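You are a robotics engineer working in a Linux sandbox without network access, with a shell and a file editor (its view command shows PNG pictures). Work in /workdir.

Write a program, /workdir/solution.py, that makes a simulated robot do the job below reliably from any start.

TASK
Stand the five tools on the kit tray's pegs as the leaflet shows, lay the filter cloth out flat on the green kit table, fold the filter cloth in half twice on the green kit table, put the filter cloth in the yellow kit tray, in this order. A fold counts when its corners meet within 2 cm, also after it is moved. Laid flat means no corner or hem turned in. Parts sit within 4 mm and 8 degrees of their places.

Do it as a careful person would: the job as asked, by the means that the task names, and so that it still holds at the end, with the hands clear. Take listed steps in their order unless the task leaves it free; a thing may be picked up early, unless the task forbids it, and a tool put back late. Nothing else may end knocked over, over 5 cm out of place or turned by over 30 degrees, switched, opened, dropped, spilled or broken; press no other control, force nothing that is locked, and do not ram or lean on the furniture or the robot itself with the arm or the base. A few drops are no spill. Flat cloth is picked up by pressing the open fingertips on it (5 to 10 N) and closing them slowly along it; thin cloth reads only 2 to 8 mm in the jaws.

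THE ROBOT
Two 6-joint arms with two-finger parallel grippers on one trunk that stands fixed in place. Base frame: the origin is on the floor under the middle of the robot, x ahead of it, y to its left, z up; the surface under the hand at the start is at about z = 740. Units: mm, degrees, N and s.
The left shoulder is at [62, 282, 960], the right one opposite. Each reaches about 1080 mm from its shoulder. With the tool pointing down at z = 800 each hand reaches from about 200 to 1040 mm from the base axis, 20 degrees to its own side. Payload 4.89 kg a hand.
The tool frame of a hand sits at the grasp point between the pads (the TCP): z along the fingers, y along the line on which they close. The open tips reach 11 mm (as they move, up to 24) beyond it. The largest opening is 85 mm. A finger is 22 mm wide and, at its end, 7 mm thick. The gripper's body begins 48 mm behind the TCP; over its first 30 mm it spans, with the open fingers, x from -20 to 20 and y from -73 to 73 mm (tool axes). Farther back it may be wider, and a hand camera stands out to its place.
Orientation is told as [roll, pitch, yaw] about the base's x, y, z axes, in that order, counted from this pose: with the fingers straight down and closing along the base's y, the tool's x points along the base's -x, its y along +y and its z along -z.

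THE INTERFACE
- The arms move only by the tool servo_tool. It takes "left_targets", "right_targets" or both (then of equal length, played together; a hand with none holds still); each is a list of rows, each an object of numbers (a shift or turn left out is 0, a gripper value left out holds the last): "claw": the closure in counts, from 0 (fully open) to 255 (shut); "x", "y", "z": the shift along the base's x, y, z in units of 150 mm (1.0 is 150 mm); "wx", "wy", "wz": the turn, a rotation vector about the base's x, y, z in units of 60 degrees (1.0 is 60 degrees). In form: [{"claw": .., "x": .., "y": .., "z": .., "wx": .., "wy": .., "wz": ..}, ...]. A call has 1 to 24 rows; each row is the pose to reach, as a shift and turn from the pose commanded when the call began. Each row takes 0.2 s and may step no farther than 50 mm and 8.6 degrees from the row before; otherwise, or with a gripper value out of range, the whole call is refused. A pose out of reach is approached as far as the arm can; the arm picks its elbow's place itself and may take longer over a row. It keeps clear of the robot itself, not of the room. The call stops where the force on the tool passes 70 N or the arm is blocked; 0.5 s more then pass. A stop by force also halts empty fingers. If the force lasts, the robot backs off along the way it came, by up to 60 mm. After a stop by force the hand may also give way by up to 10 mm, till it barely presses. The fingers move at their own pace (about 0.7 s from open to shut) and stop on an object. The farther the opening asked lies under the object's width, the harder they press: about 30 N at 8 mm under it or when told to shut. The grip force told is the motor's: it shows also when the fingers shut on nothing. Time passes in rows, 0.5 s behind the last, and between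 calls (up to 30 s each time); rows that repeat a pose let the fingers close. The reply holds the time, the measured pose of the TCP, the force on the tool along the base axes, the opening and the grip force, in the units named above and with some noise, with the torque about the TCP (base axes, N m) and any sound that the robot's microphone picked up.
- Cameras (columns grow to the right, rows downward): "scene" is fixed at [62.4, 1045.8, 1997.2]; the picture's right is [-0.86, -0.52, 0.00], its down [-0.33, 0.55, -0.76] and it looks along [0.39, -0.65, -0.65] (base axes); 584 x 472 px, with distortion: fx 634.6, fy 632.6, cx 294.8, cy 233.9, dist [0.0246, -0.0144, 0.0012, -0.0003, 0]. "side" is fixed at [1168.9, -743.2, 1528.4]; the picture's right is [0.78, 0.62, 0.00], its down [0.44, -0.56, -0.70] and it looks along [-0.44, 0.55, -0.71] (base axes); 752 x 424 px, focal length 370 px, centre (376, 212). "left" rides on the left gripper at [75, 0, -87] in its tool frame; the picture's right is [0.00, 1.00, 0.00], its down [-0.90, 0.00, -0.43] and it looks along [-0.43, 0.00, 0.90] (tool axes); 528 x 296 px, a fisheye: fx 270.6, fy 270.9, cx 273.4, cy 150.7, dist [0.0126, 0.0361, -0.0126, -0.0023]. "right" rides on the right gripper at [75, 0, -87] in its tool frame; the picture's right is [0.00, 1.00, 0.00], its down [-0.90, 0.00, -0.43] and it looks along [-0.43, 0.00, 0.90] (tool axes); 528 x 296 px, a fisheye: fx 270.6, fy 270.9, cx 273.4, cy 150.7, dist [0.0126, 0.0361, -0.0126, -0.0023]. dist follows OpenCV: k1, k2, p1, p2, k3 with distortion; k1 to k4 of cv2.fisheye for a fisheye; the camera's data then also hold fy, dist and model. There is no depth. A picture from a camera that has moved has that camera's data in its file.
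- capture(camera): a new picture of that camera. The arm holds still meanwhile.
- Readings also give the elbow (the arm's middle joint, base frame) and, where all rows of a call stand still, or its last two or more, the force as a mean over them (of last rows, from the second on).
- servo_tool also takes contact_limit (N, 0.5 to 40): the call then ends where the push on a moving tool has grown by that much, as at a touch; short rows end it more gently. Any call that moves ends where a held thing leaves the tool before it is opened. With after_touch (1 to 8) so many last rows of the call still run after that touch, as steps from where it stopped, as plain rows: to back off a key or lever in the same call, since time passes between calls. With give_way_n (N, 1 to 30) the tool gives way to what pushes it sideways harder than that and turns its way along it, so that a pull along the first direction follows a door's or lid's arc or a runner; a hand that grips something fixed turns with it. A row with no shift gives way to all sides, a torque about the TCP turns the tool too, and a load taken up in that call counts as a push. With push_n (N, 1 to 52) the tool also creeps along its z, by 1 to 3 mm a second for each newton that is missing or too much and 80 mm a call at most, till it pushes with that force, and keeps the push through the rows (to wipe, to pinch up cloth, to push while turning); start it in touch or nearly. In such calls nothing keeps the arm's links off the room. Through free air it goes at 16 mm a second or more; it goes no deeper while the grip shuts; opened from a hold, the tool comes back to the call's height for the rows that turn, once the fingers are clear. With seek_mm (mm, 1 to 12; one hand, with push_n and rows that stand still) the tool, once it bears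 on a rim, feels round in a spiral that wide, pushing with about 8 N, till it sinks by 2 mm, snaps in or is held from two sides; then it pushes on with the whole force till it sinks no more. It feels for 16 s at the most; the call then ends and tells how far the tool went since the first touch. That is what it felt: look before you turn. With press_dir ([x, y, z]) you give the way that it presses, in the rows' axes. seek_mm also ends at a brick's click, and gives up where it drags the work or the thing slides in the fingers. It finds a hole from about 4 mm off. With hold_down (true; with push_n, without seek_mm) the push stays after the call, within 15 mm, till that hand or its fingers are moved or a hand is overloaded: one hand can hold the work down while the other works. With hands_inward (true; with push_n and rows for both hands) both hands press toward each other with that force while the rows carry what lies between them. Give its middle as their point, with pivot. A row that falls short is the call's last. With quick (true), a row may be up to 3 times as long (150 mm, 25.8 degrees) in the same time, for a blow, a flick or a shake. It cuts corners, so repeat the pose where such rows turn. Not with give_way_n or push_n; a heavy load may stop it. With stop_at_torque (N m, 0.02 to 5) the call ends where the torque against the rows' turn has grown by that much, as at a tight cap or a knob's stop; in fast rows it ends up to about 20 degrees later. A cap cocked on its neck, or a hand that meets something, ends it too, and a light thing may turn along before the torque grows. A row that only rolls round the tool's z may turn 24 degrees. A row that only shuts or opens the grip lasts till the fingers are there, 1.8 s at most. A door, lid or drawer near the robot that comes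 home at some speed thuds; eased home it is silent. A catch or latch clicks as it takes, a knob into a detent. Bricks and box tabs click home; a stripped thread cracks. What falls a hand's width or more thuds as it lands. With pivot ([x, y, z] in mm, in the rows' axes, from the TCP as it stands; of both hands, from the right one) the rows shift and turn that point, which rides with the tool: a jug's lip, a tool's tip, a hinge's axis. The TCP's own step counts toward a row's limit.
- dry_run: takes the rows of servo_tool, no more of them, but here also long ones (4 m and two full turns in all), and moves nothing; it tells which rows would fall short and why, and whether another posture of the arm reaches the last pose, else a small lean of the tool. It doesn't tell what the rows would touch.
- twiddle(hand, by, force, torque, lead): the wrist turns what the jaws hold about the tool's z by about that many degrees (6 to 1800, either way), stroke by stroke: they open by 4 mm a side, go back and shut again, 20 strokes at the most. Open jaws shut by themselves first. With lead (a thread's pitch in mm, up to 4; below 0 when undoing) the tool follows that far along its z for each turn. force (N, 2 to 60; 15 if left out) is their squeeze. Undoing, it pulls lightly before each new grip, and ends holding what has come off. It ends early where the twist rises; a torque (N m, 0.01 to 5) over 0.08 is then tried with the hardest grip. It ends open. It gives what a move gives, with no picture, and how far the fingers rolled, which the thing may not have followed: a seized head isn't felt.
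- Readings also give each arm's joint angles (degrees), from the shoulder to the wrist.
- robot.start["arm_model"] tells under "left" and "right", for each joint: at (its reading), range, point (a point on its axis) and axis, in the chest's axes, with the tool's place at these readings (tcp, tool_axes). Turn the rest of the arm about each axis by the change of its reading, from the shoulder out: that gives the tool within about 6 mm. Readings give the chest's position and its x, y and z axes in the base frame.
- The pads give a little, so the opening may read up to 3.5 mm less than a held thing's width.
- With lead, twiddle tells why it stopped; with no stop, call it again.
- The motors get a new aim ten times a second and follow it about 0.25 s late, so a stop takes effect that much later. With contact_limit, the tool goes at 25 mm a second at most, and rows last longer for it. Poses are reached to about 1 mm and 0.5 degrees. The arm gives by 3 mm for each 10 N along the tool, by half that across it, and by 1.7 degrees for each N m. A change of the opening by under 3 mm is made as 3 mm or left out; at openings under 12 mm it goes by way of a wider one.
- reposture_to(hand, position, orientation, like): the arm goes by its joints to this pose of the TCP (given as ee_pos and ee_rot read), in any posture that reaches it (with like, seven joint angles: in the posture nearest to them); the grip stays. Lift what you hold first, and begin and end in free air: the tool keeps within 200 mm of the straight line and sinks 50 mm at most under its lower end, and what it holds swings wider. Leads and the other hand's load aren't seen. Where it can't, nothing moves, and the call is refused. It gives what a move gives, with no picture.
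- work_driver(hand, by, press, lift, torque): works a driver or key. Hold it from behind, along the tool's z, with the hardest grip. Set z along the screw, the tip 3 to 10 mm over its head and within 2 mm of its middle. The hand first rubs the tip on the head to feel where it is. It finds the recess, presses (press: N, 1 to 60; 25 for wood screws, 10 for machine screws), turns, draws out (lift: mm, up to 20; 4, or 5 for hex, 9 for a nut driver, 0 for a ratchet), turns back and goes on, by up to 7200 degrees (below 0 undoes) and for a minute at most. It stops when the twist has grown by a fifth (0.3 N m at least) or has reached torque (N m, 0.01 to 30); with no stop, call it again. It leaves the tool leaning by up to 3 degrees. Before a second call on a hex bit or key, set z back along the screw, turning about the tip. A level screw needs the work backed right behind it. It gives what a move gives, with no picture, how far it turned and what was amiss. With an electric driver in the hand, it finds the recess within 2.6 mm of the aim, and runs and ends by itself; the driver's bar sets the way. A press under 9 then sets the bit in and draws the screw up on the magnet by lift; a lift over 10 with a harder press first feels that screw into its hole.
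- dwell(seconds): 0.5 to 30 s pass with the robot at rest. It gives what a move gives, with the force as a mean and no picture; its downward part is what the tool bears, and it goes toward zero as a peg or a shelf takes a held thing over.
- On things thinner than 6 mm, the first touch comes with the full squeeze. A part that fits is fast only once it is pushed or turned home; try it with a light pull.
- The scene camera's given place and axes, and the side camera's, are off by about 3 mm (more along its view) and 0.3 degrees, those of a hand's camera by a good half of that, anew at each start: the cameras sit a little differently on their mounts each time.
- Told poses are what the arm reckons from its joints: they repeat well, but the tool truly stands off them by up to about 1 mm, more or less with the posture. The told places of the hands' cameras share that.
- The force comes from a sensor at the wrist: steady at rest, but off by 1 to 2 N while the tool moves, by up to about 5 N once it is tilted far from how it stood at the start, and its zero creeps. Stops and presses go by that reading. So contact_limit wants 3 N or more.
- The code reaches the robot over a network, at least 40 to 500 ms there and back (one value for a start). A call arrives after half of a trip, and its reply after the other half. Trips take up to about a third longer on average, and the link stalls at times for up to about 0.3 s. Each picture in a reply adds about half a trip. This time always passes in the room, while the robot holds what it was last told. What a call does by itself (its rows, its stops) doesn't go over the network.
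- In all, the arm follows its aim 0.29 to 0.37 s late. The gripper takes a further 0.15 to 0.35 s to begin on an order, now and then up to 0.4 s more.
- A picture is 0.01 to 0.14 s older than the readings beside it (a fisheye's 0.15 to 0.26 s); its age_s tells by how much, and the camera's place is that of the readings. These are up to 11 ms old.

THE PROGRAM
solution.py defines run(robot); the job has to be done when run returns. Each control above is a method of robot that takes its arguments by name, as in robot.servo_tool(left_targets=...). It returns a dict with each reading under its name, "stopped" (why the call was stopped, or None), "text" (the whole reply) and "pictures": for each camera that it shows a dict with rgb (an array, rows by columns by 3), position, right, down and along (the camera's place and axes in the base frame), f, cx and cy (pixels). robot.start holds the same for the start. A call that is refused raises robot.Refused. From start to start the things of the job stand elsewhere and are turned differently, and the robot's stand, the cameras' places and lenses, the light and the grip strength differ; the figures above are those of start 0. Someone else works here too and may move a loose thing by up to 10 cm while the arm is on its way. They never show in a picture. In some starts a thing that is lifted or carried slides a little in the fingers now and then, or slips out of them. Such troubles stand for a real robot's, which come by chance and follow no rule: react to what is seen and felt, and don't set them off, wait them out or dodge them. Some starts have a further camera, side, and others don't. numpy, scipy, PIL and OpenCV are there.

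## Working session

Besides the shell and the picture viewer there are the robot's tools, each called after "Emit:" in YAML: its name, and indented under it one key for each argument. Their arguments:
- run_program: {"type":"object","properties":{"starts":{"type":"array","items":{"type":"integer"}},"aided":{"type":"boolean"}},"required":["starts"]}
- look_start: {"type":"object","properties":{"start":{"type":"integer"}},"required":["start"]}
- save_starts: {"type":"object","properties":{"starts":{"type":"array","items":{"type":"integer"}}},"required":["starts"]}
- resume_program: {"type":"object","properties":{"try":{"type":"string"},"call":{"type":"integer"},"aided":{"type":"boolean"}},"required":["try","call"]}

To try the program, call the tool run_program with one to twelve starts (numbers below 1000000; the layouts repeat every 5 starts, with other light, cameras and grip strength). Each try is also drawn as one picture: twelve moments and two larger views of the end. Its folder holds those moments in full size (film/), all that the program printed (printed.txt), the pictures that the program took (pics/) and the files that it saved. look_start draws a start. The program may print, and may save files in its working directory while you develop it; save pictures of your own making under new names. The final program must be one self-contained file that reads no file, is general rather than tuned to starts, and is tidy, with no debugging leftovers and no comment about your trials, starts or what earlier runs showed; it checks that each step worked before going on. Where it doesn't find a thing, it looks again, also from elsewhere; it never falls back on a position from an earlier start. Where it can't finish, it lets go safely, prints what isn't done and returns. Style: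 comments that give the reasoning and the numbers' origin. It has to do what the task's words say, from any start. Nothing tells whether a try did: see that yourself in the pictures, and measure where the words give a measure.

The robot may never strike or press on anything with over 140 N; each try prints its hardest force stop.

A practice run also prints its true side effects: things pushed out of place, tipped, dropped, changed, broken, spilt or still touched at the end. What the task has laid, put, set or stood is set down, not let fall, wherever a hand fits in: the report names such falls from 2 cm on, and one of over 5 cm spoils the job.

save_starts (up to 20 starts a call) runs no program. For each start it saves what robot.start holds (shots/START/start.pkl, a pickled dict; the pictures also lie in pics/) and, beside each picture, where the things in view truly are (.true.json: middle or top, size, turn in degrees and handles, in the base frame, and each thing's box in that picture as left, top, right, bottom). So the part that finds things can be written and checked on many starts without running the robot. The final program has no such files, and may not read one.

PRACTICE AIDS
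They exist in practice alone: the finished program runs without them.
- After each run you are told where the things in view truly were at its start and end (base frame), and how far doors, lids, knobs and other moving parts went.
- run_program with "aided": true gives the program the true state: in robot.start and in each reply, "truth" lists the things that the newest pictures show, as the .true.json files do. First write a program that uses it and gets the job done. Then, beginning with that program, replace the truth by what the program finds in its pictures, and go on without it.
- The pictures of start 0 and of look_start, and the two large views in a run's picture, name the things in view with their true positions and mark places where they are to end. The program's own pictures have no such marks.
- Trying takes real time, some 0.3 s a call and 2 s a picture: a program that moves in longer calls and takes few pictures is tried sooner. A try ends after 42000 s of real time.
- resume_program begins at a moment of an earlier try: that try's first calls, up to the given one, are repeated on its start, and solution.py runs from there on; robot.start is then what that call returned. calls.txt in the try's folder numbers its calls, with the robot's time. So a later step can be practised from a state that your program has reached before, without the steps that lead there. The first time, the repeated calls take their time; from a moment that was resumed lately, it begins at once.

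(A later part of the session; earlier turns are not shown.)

```bash
cd /workdir; cat src/55_clothwork.py
```

```text
# --------------------------------------------------------------------------
# The cloth's steps.  Hung from two points, the cloth sheds every fold that the fingers don't hold,
# and the table's edge combs it out.  So each laying shows better places to take it for the next.
# --------------------------------------------------------------------------
# The cloth's sides after 0, 1 and 2 folds.
FOLDED = [[(LONG, SHORT)], [(SHORT, LONG / 2), (LONG, SHORT / 2)], [(LONG / 2, SHORT / 2)]]
# The flaw of a stack of corners that are about 17 mm apart.
FANNED = 250.0
# A corner that is taken along its bisector is held this far from its tip.
EAR = 55.0
# Upright and side by side, the hands reach this far ahead.
UPRIGHT_REACH = 875.0
# The open cloth keeps this far from the table's edge, so that its near corners show and can be pinched.
MARGIN = 20.0
# At the table's edge the cameras stand out to the sides, and the wrists lean apart.
APART = {hand: facing(-90 * SIDE[hand], 8) for hand in HANDS}
# Folded once and twice, the cloth stands out this far over the table's edge and droops by less than 10 mm.
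OVERHANGS = (26.0, 32.0)


def corner_grip(tip, end):
    """The spot and the outer finger's bearing for a corner at the first (-1) or last (1) end of an edge, or alone (0)."""
    way = tip.way - 45 * end
    return tip.point - (HEM if end else EAR) * heading(way) - end * INSET * heading(way + 90), way


class ClothWork:
    def __init__(self, bench):
        self.bench = bench
        self.rig = bench.rig
        self.hands = ClothHands(bench)
        self.near = None
        self.in_bin = True
        # Where the bin stood, and whether it still has to make room.
        self.bin_home = None
        self.cramped = True
        # How many folds have been made since the cloth was seen flat.
        self.folds = 0
        # Which way the sides now face by which it was held, back to the last laying that opened it further.
        self.tried = []
        # The share of the cloth that lay open at each look, and what was done to it since it was last laid.
        self.shares = []
        self.wiped = []
        self.drawn_in = 0
        self.turned = 0

    def tray_side(self):
        return self.bench.tray.solid(self.bench.tray.place)[..., 1].max()

    def lane(self):
        """Where the cloth is hung up to be opened: midway between tray and bin, and not left of the robot."""
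        box = self.bench.bin
        y = 0.0 if box.place is None else (self.tray_side() + box.solid(box.place)[..., 1].min()) / 2
        return np.array([self.bench.front + 100, min(y, 0.0)])

    # ---- looking ----

    def overview(self, follow=2):
        """The outline from as close as the cloth's size allows, by two views in which the fingers hide different parts.

        The views are moved after the cloth up to `follow` times.
        """
        bench, pictures = self.bench, []
        ahead, aside, height = ((100, 95, 280), (-10, 70, 215), (20, 50, 150))[self.folds]
        x = np.clip(self.near[0] + ahead, bench.front + 100, bench.front + 145 + 55 * self.folds)
        hand = "left" if self.near[1] > 60 else "right"
        for side in (-1, 1):
            pos = above((x, self.near[1] + side * aside), height)
            bench.travel_alone(hand, pos, within_reach(hand, pos, facing(30 * side, -14)), gap=0.0)
            pictures.append(self.rig.picture(hand))
        if hand == "right":
            bench.gauge_front(pictures[0])
        bench.follow_boxes(pictures)
        outline = Outline(bench, pictures, self.near, bench.floor(self.near) + 1 + 3 * self.folds)
        if not follow:
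            return outline
        off, self.near = abs(outline.middle[1] - self.near[1]), outline.middle
        return outline if off < 100 else self.overview(follow - 1)

    def search(self):
        """Find the cloth anywhere on the table, by what it hides at the height of a heap's girth."""
        bench = self.bench
        near = self.near if self.near is not None else bench.heap[0][:2] if bench.heap is not None else MEETING
        try:
            outline = Outline(bench, bench.look_over(2), near, 25.0)
        except Trouble:
            outline = Outline(bench, bench.look_over(len(LOOKOUTS)), near)
        self.near, self.in_bin = outline.middle, bench.over_bin(outline.cells)
        return outline

    def folds_seen(self, outline):
        """Whether the outline is that of the cloth flat or neatly folded, as it should be by now."""
        place, sides, corners = outline.rectangle()
        excess = min(sides - FOLDED[self.folds], key=np.linalg.norm)
        unseen = np.sum((outline.votes == 0) & (inside_box(np.r_[place, sides], CELLS) > 0))
        fill = (len(outline.cells) + unseen) * CELL ** 2 / sides.prod()
        print("folds", self.folds, "excess", excess, "fill %.3f" % fill, "flaws", [int(c.flaw) for c in corners], place, unseen)  # DBG
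        outside = box_distance(self.bench.tray.place, self.bench.tray.half, outline.cells)
        on_wall = outside.min() < -3 and outside.max() > 3
        # Halves that miss each other by 20 mm make a side 10 mm too long.
        return (np.abs(excess).max() < 9 and fill > (0.96 if self.folds else 0.975) and not on_wall
                and max(tip.flaw for tip in corners) < (FANNED if self.folds else CLEAN))

    # ---- taking hold ----

    def plan_corners(self, corners, turn=0.0):
        wishes = {hand: corner_grip(*corner) for hand, corner in corners.items()}
        # Both fingers have to stand on the bare table, and a tip at its edge is only where the cloth hangs over.
        points = np.array([spot + out * heading(way) for spot, way in wishes.values() for out in (0, SPAN)])
        nearest = min(*points[:, 0], *(tip.point[0] for tip, _ in corners.values()))
        if nearest < self.bench.front + 6 or self.bench.room(points).min() < 20:
            return np.inf, None
        return self.hands.plan_grips(wishes, turn=turn, pivot=self.lane())

    def take_corners(self, corners, turn=0.0):
        """Pinch {hand: (tip, end)}, after a last look at each from close by."""
        _, rots = self.plan_corners(corners, turn)
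        self.bench.travel({hand: reaching(hand, above(tip.point - 25 * heading(tip.way), 60), rots[hand], MAX_GAP)
                           for hand, (tip, _) in corners.items()}, MAX_GAP)
        spots, ways = {}, {}
        for hand, (tip, end) in corners.items():
            outline = Outline(self.bench, [self.rig.picture(hand)], tip.point)
            seen = outline.corner(tip.point, tip.way)
            print(hand, "corner", tip.point, int(tip.way), int(tip.flaw), "->", seen.point, int(seen.way), int(seen.flaw))  # DBG
            if np.linalg.norm(outline.cells - tip.point, axis=1).min() > 45:
                raise Trouble("the cloth is no longer where it was")
            if seen.flaw > 1.5 * CLEAN or dist(seen.point, tip.point) > 10:
                seen = tip
            spots[hand], ways[hand] = corner_grip(tip._replace(point=seen.point), end)
        self.hands.pinch(spots, rots, ways)

    def take_heap(self):
        """Take a fold of the heap, as high up as there is one, and well away from any wall under it."""
        bench, outline = self.bench, self.search()
        bench.heap = None
        hand = "left" if outline.middle[1] > -120 else "right"
        cells, depth = outline.cells, outline.depths
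        walls = np.min([box_distance(place, half, cells) for place, half, _ in bench.obstacles()], axis=0)
        far = np.linalg.norm(cells - arm_base(hand)[:2], axis=1) - 890
        spot = cells[np.argmax(np.minimum(depth, 45) + 2 * np.minimum(walls, 50) - 0.3 * np.maximum(far, 0))]
        rot = reaching(hand, above(spot, 100), facing(outward(hand, spot)))[1]
        bench.travel_alone(hand, *tips_at(above(spot, 100), rot), gap=52.0, lowest=130)
        picture = self.rig.picture(hand)
        seen = picture.sample(picture.classes, level(cells[depth > depth.max() / 2][None], 25))
        print("heap bare", np.isin(seen, [GREEN, BLUE]).sum() / max((seen != HIDDEN).sum(), 1))  # DBG
        if np.isin(seen, [GREEN, BLUE]).sum() > 0.2 * (seen != HIDDEN).sum():
            raise Trouble("the cloth is no longer where it was")
        for height in (40.0, 20.0):
            self.rig.move(hand, *tips_at(above(spot, height), rot), contact_limit=TOUCH)
            self.rig.jaws({hand: 0.0})
            if self.rig.gap(hand) > ONE_LAYER:
                # On a thick fold the fingers stop at a light squeeze; shut anew from close by, they give their full one.
                if self.rig.squeeze(hand) < 18:
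                    self.rig.jaws({hand: self.rig.gap(hand) + 4.5})
                    self.rig.jaws({hand: 0.0})
                self.hands.held[hand], self.hands.outer[hand] = (above(spot, height), rot), 1.0
                break
            self.rig.jaws({hand: 52.0})
        else:
            self.hands.pinch({hand: spot}, {hand: rot})
        if self.in_bin:
            self.hands.lift_out(cells)
            self.in_bin = False

    def empty_bin(self):
        self.bench.gauge_box(self.bench.bin)
        if self.bin_home is None:
            self.bin_home = self.bench.bin.place
        self.take_heap()

    def make_room(self):
        """The open cloth barely fits between tray and bin, so the bin waits at the table's left end meanwhile."""
        bench = self.bench
        if bench.bin.place is not None:
            aside = min(GRID[bench.top][:, 1].max() - 30 - bench.bin.half[1], 400.0)
            bench.slide_bin(np.array([bench.front + 360, aside, 0.0]))
        self.cramped = False

    def put_bin_back(self):
        return self.bin_home is None or self.bench.slide_bin(self.bin_home)

    # ---- opening it ----

    def lay_in_line(self):
        """The one holding hand lays the cloth out along the table's front, toward the tray."""
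        hand, = self.hands.held
        end = np.array([self.bench.front + 130, self.tray_side() + 110])
        self.bench.park(OTHER[hand])
        self.hands.touch_down(-90, end, 400.0, rots={hand: facing(0)}, low=14.0, flatter=1.2)
        self.hands.release(hand)
        self.near, self.tried, self.drawn_in, self.folds = end + (0, 140), [], 0, 0

    def lay_open(self, way, side):
        """Hang the cloth between the hands, and lay it out away from the robot (0) or toward it (180).

        `side` is the length of the side that they hold, or None if it is no whole side.
        """
        hands, front, y = self.hands, self.bench.front, self.lane()[1]
        turn = yawed(90 - bearing(hands.held["left"][0] - hands.held["right"][0]))
        rots = {hand: turn * rot for hand, (_, rot) in hands.held.items()}
        height = LONG + SHORT - (side or SHORT) - HEM + 22
        hands.lead(hands.station(self.lane(), 0.85 * height), hands.station(self.lane(), height, 90, rots))
        if side is None or hands.width() < side - 2 * INSET - 7:
            hands.stretch(max(LONG, hands.width() + 10))
        depth = LONG + SHORT - (side or (LONG if hands.width() > SHORT else SHORT))
        self.near, self.wiped, self.drawn_in = np.array([front + MARGIN + depth / 2, y]), [], 0

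        def free(x):
            """Whether the hands, which may lean, can open there."""
            return all(clearance(self.bench.obstacles(), *hand_spheres(*tips_at(point, rot, SPAN), SPAN)) > 12
                       for point, rot in hands.station(np.array([x + SPAN / 2 + 6, y]), 0).values())
        if way:
            hands.touch_down(way, np.array([front + MARGIN + HEM + 6, y]), depth - HEM, low=SWEEP)
        else:
            far = max(itertools.takewhile(free, np.linspace(front + 100, UPRIGHT_REACH, 15)), default=front + 100)
            steps = ((front - 35, depth - HEM), (front - 40, 80), (far, SWEEP))
            hands.lead(*(hands.station(np.array([x, y]), height) for x, height in steps))
        hands.settle(way)

    def relay(self, outline):
        """Lay the cloth anew by the best two places to hold it; gives whether there are any.

        Costs are in square mm of flaw.  A straight stretch as long as a side is most likely a free edge, above all
        where it last hung lowest; any other one is a fold or ends in a hem, but is better than two mere tips.
        A hem only falls open when the opposite side is held, so each side gets its turn.
        """
        holds = []
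        for first, last, flaw in outline.sides():
            length = dist(first.point, last.point)
            side = LONG if length > SHORT + 8 else SHORT
            miss = abs(side - length)
            holds.append((15 * min(miss, 40) + 3 * miss + 0.3 * flaw, (first, -1), (last, 1), side if miss < 16 else None))
        for first, last in itertools.permutations(outline.tips, 2):
            length = dist(corner_grip(first, 0)[0], corner_grip(last, 0)[0])
            if length > NARROWEST and left_of(last.point - first.point) @ (outline.middle - first.point) > -25:
                holds.append((1900 - 2 * length, (first, 0), (last, 0), None))
        plans = []
        for (cost, first, last, side), way in itertools.product(holds, (0, 180)):
            out = bearing(last[0].point - first[0].point) - 90
            apart = np.abs(wrap(out - np.array(self.tried)))
            cost += 3 * np.sum(180 - apart[-1:]) + 500 * np.sum(apart[:-1] < 45)
            if abs(wrap(way - out)) < 105:
                corners = dict(zip(HANDS if way else HANDS[::-1], (first, last)))
                plans.append((cost + first[0].flaw + last[0].flaw + 0.5 * way, corners, out, way, side))
        plans.sort(key=lambda plan: plan[0])
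        print("plans", *[(int(p[0]), *[p[1][h][0].point.astype(int).tolist() for h in HANDS], p[1]["left"][1], *p[3:]) for p in plans[:4]])  # DBG
        for _, corners, out, way, side in plans:
            turn = wrap(way - out)
            if self.plan_corners(corners, turn)[0] < 200:
                self.tried.append(out)
                self.take_corners(corners, turn)
                self.lay_open(way, side)
                self.tried = [out + turn for out in self.tried]
                return True
        return False

    def smooth(self, outline):
        """Wipe out corners and hems that are turned in by too little to fall open; gives whether there were any.

        A place is wiped again only if the last time has changed it.
        """
        count = len(self.wiped)
        for point, way, depth, corner in outline.notches():
            before = [old if i < count else depth for i, (other, old) in enumerate(self.wiped) if dist(point, other) < 50]
            if depth > 45 or len(self.wiped) > min(count + 1, 7) or before and abs(before[-1] - depth) < 3:
                continue
            # The flap's tip lies twice as far in as its crease.
            ear = corner and depth < 29
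            length = SPAN if ear else min(2 * depth + 16, 80.0)
            spot = point - (WIPED + length) * heading(way)
            cost, rots = min((self.hands.plan_grips({hand: (spot, way)}, length) for hand in HANDS), key=lambda plan: plan[0])
            print("wipe", point, int(way), int(depth), cost)  # DBG
            if not rots:
                continue
            self.wiped.append((point, depth))
            (hand, rot), = rots.items()
            self.hands.wipe(hand, spot, way, rot, length)
            if ear:
                # A corner keeps its crease and springs up again, unless a pinch bends it the other way.
                self.hands.pinch({hand: spot}, rots, {hand: way}, down=True)
                self.hands.unpinch(SPAN + 8)
            else:
                self.hands.rise([hand])
        return len(self.wiped) > count

    def draw_in(self, outline):
        """Slide cloth that hangs over the table's edge onto the table, by its far corners; gives whether it did."""
        front, cells = self.bench.front, outline.cells
        cut, inner = cells[cells[:, 0] < front + 10, 1], cells[outline.depths > min(35, 0.8 * outline.depths.max())]
        if len(cut) < 8 or self.drawn_in == 2:
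            return False
        # How far it hangs over follows from its far side and its full depth; a tip does so by half its width at most.
        depth = LONG if self.drawn_in or np.ptp(cells[:, 1]) < (LONG + SHORT) / 2 else SHORT
        by = np.array([MARGIN + np.clip(front + depth - cells[:, 0].max(), 0, min(np.ptp(cut) / 2, 45)), 0.0])
        spots = {hand: inner[np.argmax(inner @ (1, SIDE[hand]))] for hand in HANDS}
        if spots["left"][1] - spots["right"][1] < NARROWEST - 20:
            spots = {"right": inner[np.argmax(inner[:, 0] - np.abs(inner[:, 1] - cut.mean()))]}
        print("draw in", by, spots)  # DBG
        self.hands.slide(spots, np.zeros(3), np.r_[by, 0], {hand: facing(-90) for hand in spots})
        self.near, self.drawn_in = self.near + by, self.drawn_in + 1
        return True

    def open_further(self, outline):
        share = len(outline.cells) * CELL ** 2 / (LONG * SHORT)
        if self.draw_in(outline) or share > 0.87 and (self.smooth(outline) or self.turned < 2 and self.turn_over(outline)):
            return
        self.turned = 0
        if share > max(self.shares, default=0.0) + 0.04:
            self.tried = self.tried[-1:]
        self.shares.append(share)
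        # Folds that four layings have not undone are shaken up by a fresh start.
        stuck = len(self.shares) > 4 and max(self.shares[-4:]) < min(max(self.shares[:-4]) + 0.02, 0.87)
        if stuck or not self.relay(outline):
            self.shares = []
            self.take_heap()

    # ---- folding and stowing ----

    def take_side(self, outline):
        """Slide the side that is to be folded over out over the table's edge, and take it there by its faces.

        That is the near side of the open cloth, or the left end of the folded one.  Gives the cloth's place and its depth.
        """
        hands, front = self.hands, self.bench.front
        place, (depth, width) = outline.square()
        if self.folds == 1 and depth < width:
            place[2], depth, width = place[2] - 90, width, depth
        depth = min(LONG, SHORT, key=lambda side: abs(side - depth))
        # The right hand's camera has to pass the tools on their pegs.
        self.near = np.array([front - OVERHANGS[0] + depth / 2, self.tray_side() + 145 + width / 2])
        ends = dict(zip(HANDS, outline.hem(place, depth)))
        # One layer wrinkles unless it is pulled by its near corners.  Two are stiff enough to be turned on the spot,
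        # by hands on a diagonal, since one straight behind the other would touch its wrist.
        spots = {hand: (-SIDE[hand] * depth / 4 if self.folds else 40 - depth / 2, ends[hand] - SIDE[hand] * 25) for hand in HANDS}
        for _ in range(3):
            rots = {hand: yawed(place[2]) * (facing(45 - 45 * SIDE[hand]) if self.folds else APART[hand]) for hand in HANDS}
            hands.slide({hand: from_frame(place, spots[hand]) for hand in HANDS}, place, np.r_[self.near, 0], rots, 30.0 * self.folds)
            place, (shown, _) = self.overview(follow=0).square()
            place[:2] = from_frame(place, ((shown - depth) / 2, 0))
            print("slid", place - np.r_[self.near, 0], shown, _)  # DBG
            if abs(place[0] - self.near[0]) + abs(place[2]) * np.radians(width / 2) < 5:
                break
        else:
            raise Trouble("the cloth does not slide to the table's edge")
        ys = {hand: from_frame(place, (-depth / 2, ends[hand] - SIDE[hand] * EDGE_INSET))[1] for hand in HANDS}
        hands.take_edge({hand: np.array([front - EDGE_GAP, y]) for hand, y in ys.items()}, APART, LAYERS[self.folds])
        return place, depth

    def over(self, spot, height, lean=0.0):
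        """A station of the hands that hold a side by its faces."""
        return self.hands.station(np.asarray(spot), height, rots={hand: facing(0, lean) * rot for hand, rot in APART.items()})

    def turn_over(self, outline):
        """What is turned under can't be wiped out, so the near side is lifted and laid out beyond the far one.

        Gives whether that side is straight enough to be taken.
        """
        hands, front = self.hands, self.bench.front
        place, (depth, _) = outline.square()
        if abs(place[2]) > 25 or np.ptp(outline.hem(place, depth)) < NARROWEST:
            return False
        self.turned += 1
        place, depth = self.take_side(outline)
        self.near, self.wiped, self.drawn_in = np.array([front + MARGIN + depth / 2, place[1]]), [], 0
        steps = ((-5, 25, 50), (30, 0.6 * depth, 20), (-35, depth + 10, 0), (-40, 80, 0),
                 (MARGIN + depth - 19, 24, 0), (MARGIN + depth - 16, 12, 0))
        hands.lead(*(self.over((front + ahead, place[1]), height, lean) for ahead, height, lean in steps))
        hands.sweep_off(0)
        return True

    def far_corner(self, hand, guess, way):
        """The corner on which a hand is to lay the one that it holds."""
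        outline = Outline(self.bench, [self.rig.picture(hand)], guess, 3 * self.folds - 2)
        tip = outline.corner(outline.corner(guess, way, (8, 8, 0)).point, way)
        print(hand, "far", guess, tip.point, int(tip.way), int(tip.flaw))  # DBG
        return tip.point if tip.flaw < 3 * FANNED and dist(tip.point, guess) < 40 else guess

    def fold(self, outline):
        """One end is laid over on the other.  No corner hangs free meanwhile, and no pinch crumples the layers apart."""
        hands = self.hands
        place, depth = self.take_side(outline)
        half, ahead = dist(hands.middle(), place[:2]), heading(place[2])
        self.folds, self.near = self.folds + 1, from_frame(place, (depth / 4, 0))
        # The crease forms under the top of the arc.
        hands.lead(*(self.over(from_frame(place, (by, 0)), height, lean) for by, height, lean in (
            (4 - half, 25, 50), (-0.55 * half, 0.7 * half, 20), (0, half, 0))), speed=120)
        ends = {}
        for hand, (point, _) in hands.held.items():
            inset = SIDE[hand] * EDGE_INSET * left_of(ahead)
            corner = self.far_corner(hand, point[:2] + inset + (depth / 2 - EDGE_RETREAT) * ahead, place[2] + 45 * SIDE[hand])
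            # As far as that has come nearer, more is in the jaws.  The bend under them takes up 6 mm and 3 for each layer.
            in_jaws = depth - half - (corner - point[:2]) @ ahead
            ends[hand] = corner - inset - (np.clip(in_jaws, 12, 36) + 6 + 3 * self.folds) * ahead
            print("in jaws", in_jaws, ends[hand])  # DBG
        top, end, across = hands.middle(), np.mean([*ends.values()], axis=0), bearing(ends["left"] - ends["right"])
        hands.lead(*(hands.station(top + share * (end - top), height, across) for share, height in (
            (0.62, 0.6 * half), (0.98, 24), (1, 12))), speed=120)
        hands.sweep_off(place[2])

    def stow(self, outline):
        """The fold is slid out over the table's edge and taken by its faces, so that no layer can shift.

        Hung up, the layers would flare apart.  So the cloth is drawn over the table and the tray's left wall like a trailer.
        """
        bench, hands, tray = self.bench, self.hands, self.bench.tray.place
        place, (depth, _) = outline.square()
        grip, trailing = np.array([bench.front - EDGE_GAP, self.tray_side() + 300]), depth - OVERHANGS[1] + EDGE_GAP
        hands.slide({"right": place[:2]}, place, np.r_[grip + (trailing - depth / 2, 0), 0], {"right": facing(place[2])}, 70.0)
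        hands.take_edge({"right": grip}, {"right": facing(-90)}, LAYERS[2])
        # Pulled sideways at one edge, a sheet turns about the point two thirds of the way across it.
        arm = 2 / 3 * depth
        stations = [hands.station(grip + (arm - EDGE_RETREAT, 0) - arm * heading(turn), 20, rots={"right": facing(turn - 90)})
                    for turn in np.linspace(0, 90 + tray[2], 5)]
        wall = bench.tray.half[1]
        # The bend under the fingers takes up some 18 mm.
        steps = [(wall + 90, 25), (wall + 20, 66), (wall - 20, 66), (wall - 100, 42), (depth / 2 - trailing + 18, 20)]
        stations += [hands.station(from_frame(tray, (COMPARTMENT[0], aside)), height, rots={"right": facing(tray[2])})
                     for aside, height in steps]
        self.near = from_frame(tray, COMPARTMENT)
        hands.lead(*stations, speed=150)
        hands.sweep_off(tray[2] - 90)

    # ---- the whole step ----

    def recover(self):
        """Hands on the table let go; of hands in the air, one keeps the cloth, to lay it out anew."""
        rig, hands = self.rig, self.hands
        hands.held = {hand: (rig.tips(hand), rig.rot(hand)) for hand in hands.held}
        if any(point[2] > TABLE_Z + 18 for point, _ in hands.held.values()):
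            keeper = next(filter(hands.holds, hands.held), None)
            for hand in set(hands.held) - {keeper}:
                hands.release(hand)
            if keeper and self.in_bin:
                rig.move(keeper, *reaching(keeper, above(self.near, 90), facing(outward(keeper, self.near))), contact_limit=TUG)
                hands.release(keeper)
        elif hands.held:
            hands.unpinch()
        if not hands.held:
            self.search()

    def advance(self):
        """Look at the cloth and take it one step on; gives whether it is seen folded in the tray."""
        if self.in_bin:
            self.empty_bin()
        if self.hands.held:
            self.lay_in_line()
        if self.cramped:
            self.make_room()
        outline = self.overview()
        if self.bench.over_bin(outline.middle):
            self.in_bin = True
        elif not self.folds_seen(outline):
            if self.folds:
                self.folds = 0
                raise Trouble("the fold has come out askew")
            self.open_further(outline)
        elif self.folds == 2 and self.bench.floor(outline.middle):
            return True
        else:
            (self.fold if self.folds < 2 else self.stow)(outline)
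        return False

    def finish(self):
        """Lay the cloth flat, fold it twice and stow it; gives whether that worked."""
        troubled, in_vain = False, 0
        for _ in range(45):
            try:
                if troubled:
                    self.recover()
                troubled = False
                if self.advance():
                    return True
            except Trouble as trouble:
                print(f"filter cloth: {trouble}")
                troubled = True
                in_vain += isinstance(trouble, Beyond)
                if in_vain == 3:
                    break
        return False
```

```bash
cd /workdir; cat src/45_outline.py src/50_cloth.py src/60_run.py
```

```text
# --------------------------------------------------------------------------
# Seeing the cloth.  Its folds hardly show, so all is read from its outline.
# --------------------------------------------------------------------------
# The filter cloth's sides, as measured when it lies flat.
LONG, SHORT = 352.0, 293.0
CELL = 2.0
CELLS = np.stack(np.meshgrid(np.arange(540, 1140, CELL), np.arange(-760, 560, CELL), indexing="ij"), -1)
# A jutting point of the outline: where, which way, and by how many square mm it is off a right-angled corner.
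Tip = collections.namedtuple("Tip", "point way flaw")
# A turned-in corner takes away some 300 square mm at least; a wavy hem makes up to 130.
CLEAN = 150.0
# The two hands need this much room to work side by side.
NARROWEST = 190.0


def inside_box(box, points):
    """How deep points lie in a rectangle (x, y, yaw, length, width)."""
    return -box_distance(box[:3], box[3:] / 2, points)


class Outline:
    """The patch of the table that the cloth covers, or the one nearest to a spot if there are several."""

    def __init__(self, bench, pictures, near, height=1.0):
        seen = np.array([picture.sample(picture.classes, level(CELLS, height)) for picture in pictures])
        pale, other = (np.isin(seen, colours).sum(axis=0) for colours in ([BEIGE, GREY], [BLUE, YELLOW]))
        bare = (seen == GREEN).any(axis=0) | (other >= np.maximum(pale, 1))
        rows, columns = np.moveaxis(np.round((CELLS - GRID[0, 0]) / GRID_STEP).astype(int), -1, 0)
        on_table = bench.top[rows, columns] & (CELLS[..., 0] > bench.front + RIM + 2)
        labels, _ = ndimage.label(ndimage.binary_opening((pale > 0) & ~bare & on_table, np.ones((4, 4))))
        patches = [labels == i for i, size in enumerate(np.bincount(labels.ravel())) if i and size * CELL ** 2 > 3000]
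        # The leaflet is as pale as the cloth, but stands at the back of the table, where only the bin may hold that.
        patches = [mask for mask in patches if CELLS[mask][:, 0].mean() < bench.front + 400 or bench.over_bin(CELLS[mask])]
        if not patches:
            raise Trouble("the cloth is not in sight")
        self.mask = min(patches, key=lambda mask: np.linalg.norm(CELLS[mask] - near, axis=1).min())
        self.mask = ndimage.binary_fill_holes(ndimage.binary_dilation(self.mask, iterations=2) & (pale > 0) & ~bare & on_table)
        self.cells = CELLS[self.mask]
        self.depths = ndimage.distance_transform_edt(self.mask)[self.mask] * CELL
        self.middle = self.cells.mean(axis=0)
        # 1 for cloth, -1 for none, 0 where no picture tells.
        self.votes = np.where(self.mask, 1.0, -1.0 * bare)

    def _fit(self, inside, window, start, steps):
        """Fit a shape, given by how deep points lie inside it; gives its numbers and the area that it gets wrong."""
        near = window & (self.votes != 0)
        points, votes = CELLS[near], self.votes[near]

        def cover(numbers):
            return np.clip(0.5 + inside(numbers, points) / CELL, 0, 1)
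        best = climb(lambda numbers: cover(numbers) @ votes, start, steps, 5)
        return best, np.abs(cover(best) - (votes > 0)).sum() * CELL ** 2

    def corner(self, point, way, steps=(4, 4, 8)):
        """The right-angled corner that fits best near a guess."""
        def inside(tip, points):
            return ((tip[:2] - points) @ np.array([heading(tip[2] - 45), heading(tip[2] + 45)]).T).min(axis=-1)
        tip, flaw = self._fit(inside, box_distance(point - 14 * heading(way), 38.0, CELLS) < 0, [*point, way], steps)
        # A tip that is cut off is the plainest sign of a turned-in corner, so it counts twice.
        return Tip(tip[:2], tip[2], flaw + np.linalg.norm(self.cells - tip[:2], axis=1).min() ** 2)

    def tips(self):
        """The places where cloth fills the least of a circle about the outline."""
        contours, _ = cv2.findContours(self.mask.astype(np.uint8), cv2.RETR_EXTERNAL, cv2.CHAIN_APPROX_NONE)
        columns, rows = max(contours, key=len)[:, 0].T
        disc = cv2.getStructuringElement(cv2.MORPH_ELLIPSE, (31, 31)).astype(np.float32)
        filled = cv2.filter2D((self.votes >= 0).astype(np.float32), -1, disc / disc.sum())[rows, columns]
        filled = np.minimum(filled, 0.05 + cv2.filter2D(self.mask.astype(np.float32), -1, disc / disc.sum())[rows, columns])
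        jutting = (filled == ndimage.minimum_filter1d(filled, 31, mode="wrap")) & (filled < 0.43)
        tips = []
        for point in CELLS[rows[jutting], columns[jutting]]:
            if all(dist(point, tip.point) > 20 for tip in tips):
                behind = self.cells[np.linalg.norm(self.cells - point, axis=1) < 40].mean(axis=0)
                tips.append(self.corner(point, bearing(point - behind)))
        return tips

    def rectangle(self):
        """The nearest rectangle: its place, with the yaw of its longer side, its sides, and its four corners."""
        middle, sides, yaw = cv2.minAreaRect(self.cells.astype(np.float32))
        found, _ = self._fit(inside_box, box_distance(middle, 0.75 * max(sides), CELLS) < 0,
                             [*middle, yaw + 90 * (sides[1] > sides[0]), max(sides), min(sides)], [2, 2, 1, 4, 4])
        return found[:3], found[3:], self._corners_of(found, [(1, 1), (-1, 1), (-1, -1), (1, -1)])

    def square(self):
        """The same rectangle as the robot faces it: its place, with the least yaw, and its depth and width."""
        place, sides, _ = self.rectangle()
        return np.r_[place[:2], wrap(place[2], 90)], sides if abs(wrap(place[2], 180)) < 45 else sides[::-1]

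    def hem(self, place, depth):
        """How far to the left and to the right of such a rectangle's middle the cloth reaches along its near side."""
        ahead, aside = (heading(place[2] + turn) @ (self.cells - place[:2]).T for turn in (0, 90))
        aside = aside[ahead < max(-depth / 2, ahead.min()) + 12]
        return aside.max(), aside.min()

    def _corners_of(self, box, signs):
        """A clean corner is fitted for itself; a turned-in one is put where the box has it."""
        guesses = [(from_frame(box, sign * box[3:] / 2), box[2] + bearing(sign)) for sign in signs]
        return [tip if tip.flaw < 1.5 * CLEAN and dist(tip.point, guess[0]) < 14 else self.corner(*guess, steps=(0, 0, 0))
                for guess, tip in zip(guesses, itertools.starmap(self.corner, guesses))]

    def sides(self):
        """The long straight stretches: their first and last corner and their flaw; the cloth lies to their left."""
        depth, seen = 60.0, []
        for first, last in itertools.permutations(self.tips, 2):
            span = last.point - first.point
            middle = (first.point + last.point) / 2 + depth / 2 * left_of(unit(span))
            strip = np.r_[middle, bearing(span), np.linalg.norm(span), depth]
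            if strip[3] < NARROWEST or self.mask[inside_box(strip, CELLS) > 0].mean() < 0.75:
                continue
            window = box_distance(np.r_[from_frame(strip, (0, -35)), strip[2]], strip[3:] / 2 + (60, 20), CELLS) < 0
            strip, flaw = self._fit(inside_box, window, strip, [4, 4, 2, 8, 0])
            if flaw < 2200 and NARROWEST < strip[3] < LONG + 12 and all(dist(strip[:2], other) > 40 for other in seen):
                seen.append(strip[:2])
                yield *self._corners_of(strip, [(-1, -1), (1, -1)]), flaw

    def notches(self):
        """Where nearly open cloth falls short of its full size: the points, the ways out, the depths, and which are corners."""
        place, _, corners = self.rectangle()
        border = [(tip.point, tip.way) for tip in corners if tip.flaw > CLEAN]
        border += [(from_frame(place, np.multiply(point, (LONG, SHORT)) / 2), None)
                   for along in (-0.8, 0.0, 0.8) for end in (-1, 1) for point in ((along, end), (end, along))]
        for point, bisector in border:
            apart = np.linalg.norm(self.cells - point, axis=1)
            if bisector is not None or apart.min() > 8:
                way = bearing(point - self.cells[apart < apart.min() + 10].mean(axis=0))
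                yield point, way if bisector is None else bisector, apart.min(), bisector is not None

# --------------------------------------------------------------------------
# Handling cloth: pinching it up, leading it through the air and laying it down.
# --------------------------------------------------------------------------
# A pinch draws this much cloth up into a ridge.  Its outer finger stands just inside the hem, 8 mm, since a
# finger that comes from outside rides over the cloth; and half its width and 5 mm from the side.
SPAN, HEM, INSET = 40.0, 48.0, 16.0
# A press begins with the fingertips this far over the table.
HOVER = 4.0
# A wiping finger is two layers of cloth higher than the other, and ends this far inside the cloth's edge.
SKIM, WIPED = 2.8, 12.0
# From this height, at which a pinched hem is still clear of the table, the hands go down and back as far.
SWEEP = 34.0
# A layer of cloth reads 1.2 mm in the jaws, four of them 3 mm or more.
ONE_LAYER = 0.7
LAYERS = (ONE_LAYER, 2.15, 2.5)
# At the table's edge the tips come this near to it, draw back by this much as they close, and keep this far from the sides.
EDGE_GAP, EDGE_RETREAT, EDGE_INSET = 5.0, 4.0, 19.0
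# The wrist's end stop lets the hands lean by 70 degrees there; the opening clears a fold's loop, 25 mm high.
EDGE_LEAN, EDGE_OPENING = 60.0, 66.0
# Cloth that is caught on the bin comes off under about 16 N; the bin, held halfway along, then needs twice that.
TUG, STEADYING = 18.0, 48.0


def around(box, by):
    """The points that lie so far outside a box's walls."""
    return CELLS[np.abs(box_distance(box.place, box.half, CELLS) - by) < CELL / 2]


class ClothHands:
    def __init__(self, bench):
        self.bench = bench
        self.rig = bench.rig
        # For each hand that holds cloth: the point between its fingertips, and its rotation.
        self.held = {}
        # Whether the finger next to the cloth's edge is the one on the tool's +y (1) or -y (-1).
        self.outer = {}

    def holds(self, hand):
        """Fingers that have lost the cloth may stay a little apart, but no longer squeeze."""
        return self.rig.gap(hand) > ONE_LAYER and self.rig.squeeze(hand) > 1.5

    def plan_grips(self, wishes, span=SPAN, turn=0.0, pivot=None):
        """Cost and rotations of the best way to pinch at {hand: (spot, outer finger's bearing)}.

        The hands may have to `turn` together afterwards, with their middle over `pivot`.
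        They lean only about the line on which the fingers close, so that both tips bear on the cloth.
        """
        obstacles = self.bench.obstacles()
        middle = above(np.mean([spot for spot, _ in wishes.values()], axis=0), 0)
        stages = [(middle, yawed(0))] + [(above(pivot, 0), yawed(share * turn)) for share in (0, 0.2, 0.5, 1) if turn]
        options = []
        for hand, (spot, way) in wishes.items():
            options.append([])
            for yaw, lean in itertools.product((way - 90, way + 90), range(-36, 37, 4)):
                pos, rot = tips_at(above(spot + span / 2 * heading(way), 0), facing(yaw, lean), span)
                roll = wrap(yaw - outward(hand, spot) - 10 * SIDE[hand])
                roll = max(abs(roll), abs(roll + turn))
                room = clearance(obstacles, *hand_spheres(pos, rot, span))
                # In the end the camera had better stand out to the left, away from the tools.
                cost = abs(lean) + 0.05 * roll + 200 * (roll > 150) + 5 * max(15 - room, 0) + 15 * (wrap(yaw + turn) > 0)
                if room > 4 and reach_margin(hand, pos + 50 * UP, rot) > 6:
                    options[-1].append((cost, rot, [(at + turned.apply(pos - middle), turned * rot) for at, turned in stages]))
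        for choice in sorted(itertools.product(*options), key=lambda choice: sum(grip[0] for grip in choice))[:500]:
            if len(choice) == 1 or all(arms_apart(*poses) > 16 for poses in zip(choice[0][2], choice[1][2])):
                return sum(grip[0] for grip in choice), {hand: grip[1] for hand, grip in zip(wishes, choice)}
        return np.inf, None

    def press(self, rows, force=6.0):
        """Play up to 20 rows while the fingertips bear on the cloth.  They first stand still, as a press may creep in at 3 mm/s."""
        return self.rig.play({hand: poses[:1] * 4 + poses for hand, poses in rows.items()}, push_n=force, press_dir=[0, 0, -1])

    def pinch(self, spots, rots, ways=None, down=False):
        """Press open fingertips on the cloth and close them on the spots.

        With `ways`, the outer fingers' bearings, the inner fingers stand still and only the hem is drawn in.
        Fingers that are `down` already only bend a crease, and need not end up holding anything.
        """
        def pose(hand, height, gap):
            back = 0.0 if ways is None else gap / 2 * heading(ways[hand])
            return tips_at(above(spots[hand] + back, height + self.bench.floor(spots[hand])), rots[hand], SPAN)
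        stopped = not down and self.rig.follow({hand: [pose(hand, 45, SPAN), pose(hand, HOVER, SPAN)] for hand in spots}, gap=SPAN)
        if stopped:
            raise Trouble(stopped)
        gaps = [*np.linspace(SPAN, 0, 6 if ways is None else 7)]
        # The fingers lag the arm by about a row.
        rows = list(zip([SPAN] + gaps, gaps + [0.0] * (ways is not None)))
        stopped = self.press({hand: [(*pose(hand, HOVER, before), gap) for before, gap in rows] for hand in spots}, 7.0)
        for hand, spot in spots.items():
            self.held[hand] = (above(spot, 3 + self.bench.floor(spot)), rots[hand])
            self.outer[hand] = 1.0 if ways is None else np.sign(tool_axes(rots[hand])[:2, 1] @ heading(ways[hand]))
        if stopped or not down and min(map(self.rig.gap, spots)) < ONE_LAYER:
            raise Trouble(stopped or "the pinch has missed the cloth")

    def take_edge(self, spots, rots, least):
        """Take cloth that droops over the table's edge by its faces: the lower finger lifts it, the upper comes down on it.

        `rots` are the hands' rotations before they lean, with the fingers closing across the edge.
        """
        rig = self.rig
        leaning = {hand: facing(0, EDGE_LEAN) * rot for hand, rot in rots.items()}

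        def pose(hand, back, height, gap=EDGE_OPENING):
            """By where the lower fingertip is."""
            _, across, along = tool_axes(leaning[hand]).T
            tip = above(spots[hand] - (back, 0), height)
            return tip + gap / 2 * np.sign(across[2]) * across - tip_reach(gap) * along, leaning[hand]
        ways = {hand: [(above(spot - (75, 0), 130), rots[hand]), pose(hand, 50, -26)] for hand, spot in spots.items()}
        self.bench.travel({hand: way[0] for hand, way in ways.items()}, EDGE_OPENING)
        # The lower finger draws back a little as it rises, as the cloth's edge does; else it would ruck up the lowest layer.
        shares = np.clip(np.arange(-1, 17) / 15, 0, 1)
        stopped = (rig.follow(ways)
                   or rig.follow({hand: [pose(hand, 0, -26)] for hand in spots}, speed=90)
                   or rig.play({hand: [(*pose(hand, EDGE_RETREAT * before, 29 * before - 26, EDGE_OPENING * (1 - before)), EDGE_OPENING * (1 - share))
                                       for before, share in zip(shares, shares[1:])] for hand in spots}))
        if stopped or min(map(rig.gap, spots)) < least:
            rig.jaws({hand: 40.0 for hand in spots})
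            rig.follow({hand: way[::-1] for hand, way in ways.items()})
            raise Trouble(stopped or "the fingers have missed the cloth at the table's edge")
        self.held = {hand: (above(spot - (EDGE_RETREAT, 0), -3), leaning[hand]) for hand, spot in spots.items()}

    def lift_out(self, cells):
        """Lift the cloth, which covers these cells, out of the bin, while the other hand holds that down by its rim."""
        box = self.bench.bin
        (hand, (point, _)), = self.held.items()
        other = OTHER[hand]
        press = min(around(box, -5), key=lambda at: dist(at, point[:2] + (-60, 120 * SIDE[other]))
                    - 3 * min(np.linalg.norm(cells - at, axis=1).min(), 30))
        # The hand leans away from the other one and bears on an edge of its tips; open, they would fold.
        way = outward(other, press) - 20 * SIDE[other]
        pose = reaching(other, above(press + 10 * heading(way), box.height + 5), facing(way, 30))
        self.bench.travel({other: pose}, 0.0, lowest=130)
        self.rig.play({other: [(*pose, None)] * 5}, push_n=STEADYING, press_dir=[0, 0, -1], hold_down=True)
        try:
            self.draw_free(hand)
        finally:
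            # The first 30 mm only take the press off.
            self.rig.play({other: [(self.rig.pos(other) + rise * UP, pose[1], None) for rise in (30, 60)]})

    def draw_free(self, hand):
        """The cloth may be caught on a wall.  Its pull then tells where, and it is drawn off upward from outside that wall."""
        rig, box = self.rig, self.bench.bin
        point, rot = self.held[hand]
        limit = TUG / 2
        for _ in range(6):
            way = [reaching(hand, at, rot) for at in np.linspace(point, above(point, 410), 8)[1:]]
            stopped = rig.follow({hand: way}, contact_limit=limit)
            self.held[hand] = point, _ = rig.tips(hand), rot
            if not self.holds(hand):
                raise Trouble("the cloth has slipped from the fingers")
            if not stopped:
                return
            taut = rig.steady_force(hand)
            self.lead({hand: (point - 30 * UP, rot)})
            pull = taut - rig.steady_force(hand)
            print("pull", pull, point)  # DBG
            if pull[2] < -2:
                snag = (point + pull * (TABLE_Z + box.height / 2 - point[2]) / pull[2])[:2]
                overs = (np.r_[at, point[2] - 30] for at in sorted(around(box, 30), key=lambda at: dist(at, snag)))
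                over = next(at for at in overs if arms_apart(**{**rig.aim, hand: reaching(hand, at, rot)}) > 12)
                print("snag", snag, over)  # DBG
                self.lead({hand: (over, rot)})
                limit = TUG
            point, _ = self.held[hand]
        raise Beyond("the cloth is caught in its bin")

    def middle(self):
        return np.mean([point[:2] for point, _ in self.held.values()], axis=0)

    def station(self, middle, height, across=None, rots=None):
        """The holding hands about a middle, as far apart as they are; `across` is the bearing from right to left."""
        half = np.zeros(2) if len(self.held) == 1 else (self.held["left"][0] - self.held["right"][0])[:2] / 2
        half = half if across is None else np.linalg.norm(half) * heading(across)
        return {hand: (above(middle + SIDE[hand] * half, height), (rots or {}).get(hand, rot))
                for hand, (_, rot) in self.held.items()}

    def lead(self, *stations, speed=200.0):
        """Take the cloth through some stations; two hands swing round each other and so keep it taut."""
        paths = {hand: [] for hand in self.held}
        for goal in stations:
            first, last = (np.array([station[hand][0] for hand in paths]) for station in (self.held, goal))
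            turn = max(np.degrees((goal[hand][1] * self.held[hand][1].inv()).magnitude()) for hand in paths)
            count = 1 + int(max(np.linalg.norm(last - first, axis=1).max() / (0.2 * speed), turn / 7.5))
            for share in np.arange(1, count + 1) / count:
                points = first + (last - first) * share
                if len(paths) == 2:
                    width = dist(*first) + (dist(*last) - dist(*first)) * share
                    points = points.mean(axis=0) + (points - points.mean(axis=0)) * width / dist(*points)
                for hand, point in zip(paths, points):
                    paths[hand].append(reaching(hand, point, between(self.held[hand], goal[hand], share)[1]))
            self.held = dict(goal)
        stopped = self.rig.follow(paths, speed=245, gap=0.0)
        if stopped or not all(map(self.holds, paths)):
            raise Trouble(stopped or "the cloth has slipped from the fingers")

    def width(self):
        return dist(self.held["left"][0], self.held["right"][0])

    def stretch(self, most):
        """Draw the hands apart until the cloth pulls back."""
        across = unit(self.held["left"][0] - self.held["right"][0])
        before, step = dist(*map(self.rig.pos, HANDS)), (most - self.width()) / 2 * across
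        self.rig.follow({hand: [(self.rig.aim[hand][0] + SIDE[hand] * step, self.rig.aim[hand][1])] for hand in HANDS},
                        speed=20, contact_limit=3.5)
        # The stop comes a little late, by some 3 mm for each hand.
        gained = (dist(*map(self.rig.pos, HANDS)) - before) / 2 - 3
        self.held = {hand: (point + SIDE[hand] * gained * across, rot) for hand, (point, rot) in self.held.items()}

    def touch_down(self, way, end, hanging, rots=None, low=10.0, flatter=1.0):
        """Lay hanging cloth out toward a bearing.

        The hands go ahead faster than they sink, which sweeps the lower edge back before it can tuck under.
        """
        steps = ((hanging + 52, hanging + 25), (hanging - 8, hanging - 14), (24, low + 13), (0, low))
        stations = [self.station(end - flatter * back * heading(way), height, rots=rots) for back, height in steps]
        height = max(min(hanging + 30, 330), *(point[2] - TABLE_Z for point, _ in self.held.values()))
        self.lead(self.station(self.middle(), height), stations[0])
        self.lead(*stations[1:], speed=170)

    def rise(self, hands, by=55.0):
        for hand in hands:
            self.held.pop(hand, None)
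        poses = {hand: (self.rig.aim[hand][0] + by * UP, self.rig.aim[hand][1]) for hand in hands}
        self.rig.follow({hand: [(pos, within_reach(hand, pos, rot))] for hand, (pos, rot) in poses.items()})

    def release(self, *hands):
        self.rig.jaws({hand: 55.0 for hand in hands})
        self.rise(hands, 70.0)

    def unpinch(self, span=SPAN + 4):
        """Undo a pinch: the fingers open while they press, which smooths the ridge out.  The inner ones stand still."""
        gaps = [None, *np.linspace(0, span, 1 + int(span / 7))[1:], span]
        rows = {}
        for hand in self.held:
            pos, rot = self.rig.aim[hand]
            out = np.r_[unit(self.outer[hand] * tool_axes(rot)[:2, 1]), 0.0]
            rows[hand] = [(pos + out * (before or 0.0) / 2, rot, gap) for before, gap in zip([0.0] + gaps, gaps)]
        self.press(rows, 5.0)
        self.rise(list(rows))

    def settle(self, way):
        """End a laying toward a bearing.

        The pinched hem hangs straight down.  A short way back sweeps it outward, and the fingers spread that slack too.
        """
        self.lead(self.station(self.middle() - SWEEP * heading(way), 5), speed=80)
        self.unpinch(SPAN + SWEEP + 6)

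    def wipe(self, hand, spot, way, rot, length):
        """One finger holds the cloth down at a spot.  The other skims away from it and turns back what lies in its way.

        If that finger bore on the cloth, it would drag it along.  The hand stays down afterwards.
        """
        def pose(gap, back=0.0):
            tilted = facing(0, min(np.degrees(np.arctan2(SKIM, gap + 7)), 4.0), way) * rot
            return tips_at(above(spot + (gap / 2 - back) * heading(way), HOVER), tilted, gap)
        gaps = [*np.linspace(12, length, int(length / 4.4))]
        # The fingers come down well behind a flap that may be standing up.
        self.bench.travel_alone(hand, *pose(gaps[0], 15.0), gap=gaps[0])
        self.rig.move(hand, *pose(gaps[0]))
        self.press({hand: [(*pose(before), gap) for before, gap in zip(gaps[:1] + gaps, gaps + gaps[-1:])]}, 10.0)

    def sweep_off(self, way):
        """Let go of a fold; the rear finger pushes it over, so that it falls ahead and not back on the cloth."""
        self.rig.jaws({hand: 22.0 for hand in self.held})
        ahead = np.r_[42 * heading(way), 3.0]
        self.rig.follow({hand: [reaching(hand, point + ahead + rise * UP, rot) for rise in (0, 45)]
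                         for hand, (point, rot) in self.held.items()}, speed=150)
        self.held = {}

    def slide(self, spots, start, goal, rots, gap=0.0):
        """Press fingertips on the cloth, and draw it over the table from one place (x, y, yaw) to another."""
        by, turn = (goal - start)[:2], goal[2] - start[2]
        shares = np.r_[np.linspace(0, 1, 2 + min(int(max(np.linalg.norm(by) / 12, abs(turn) / 4)), 17)), 1.0]
        rows = {}
        for hand, spot in spots.items():
            turns = [yawed(share * turn) for share in shares]
            points = [above(start[:2] + share * by, HOVER) + turned.apply([*(spot - start[:2]), 0]) for share, turned in zip(shares, turns)]
            # The hand leans throughout by as much as the farthest point asks.
            far, turned = max(zip(points, turns), key=lambda pair: dist(pair[0], arm_base(hand)))
            rot = turned.inv() * reaching(hand, far + 40 * UP, turned * rots[hand])[1]
            rows[hand] = [(*tips_at(point, turned * rot, gap), None) for point, turned in zip(points, turns)]
        self.bench.travel({hand: poses[0][:2] for hand, poses in rows.items()}, gap)
        self.press(rows)
        self.rise(list(rows))

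# --------------------------------------------------------------------------
# The job.
# --------------------------------------------------------------------------
def free_hands(rig):
    """Lower what a hand may still hold, and let go."""
    for hand in HANDS:
        if rig.squeeze(hand) > 1.5 and rig.gap(hand) > ONE_LAYER:
            rig.move(hand, above(rig.pos(hand), 30), speed=25, contact_limit=TOUCH)
            rig.jaws({hand: min(rig.gap(hand) + 30, MAX_GAP)})


def run(robot):
    bench = Bench(Rig(robot))
    tool_work, cloth_work = ToolWork(bench), ClothWork(bench)
    off_their_pegs, stowed, tidy = bench.tools, False, False
    try:
        try:
            bench.survey()
        except Trouble:
            bench.survey(len(LOOKOUTS))
        off_their_pegs = tool_work.stand_all()
        stowed = cloth_work.finish()
        off_their_pegs = tool_work.misplaced()
    except Trouble as trouble:
        print(f"giving up: {trouble}")
    try:
        free_hands(bench.rig)
        tidy = cloth_work.put_bin_back()
        bench.travel(PARKED)
    except Trouble as trouble:
        print(f"the hands are not clear: {trouble}")
    for tool in off_their_pegs:
        print(f"not done: the {tool.name} is not seen on its peg")
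    if not stowed:
        print("not done: the filter cloth is not seen folded in the tray")
    if not tidy:
        print("not done: the cloth bin is not seen back in its place")
```

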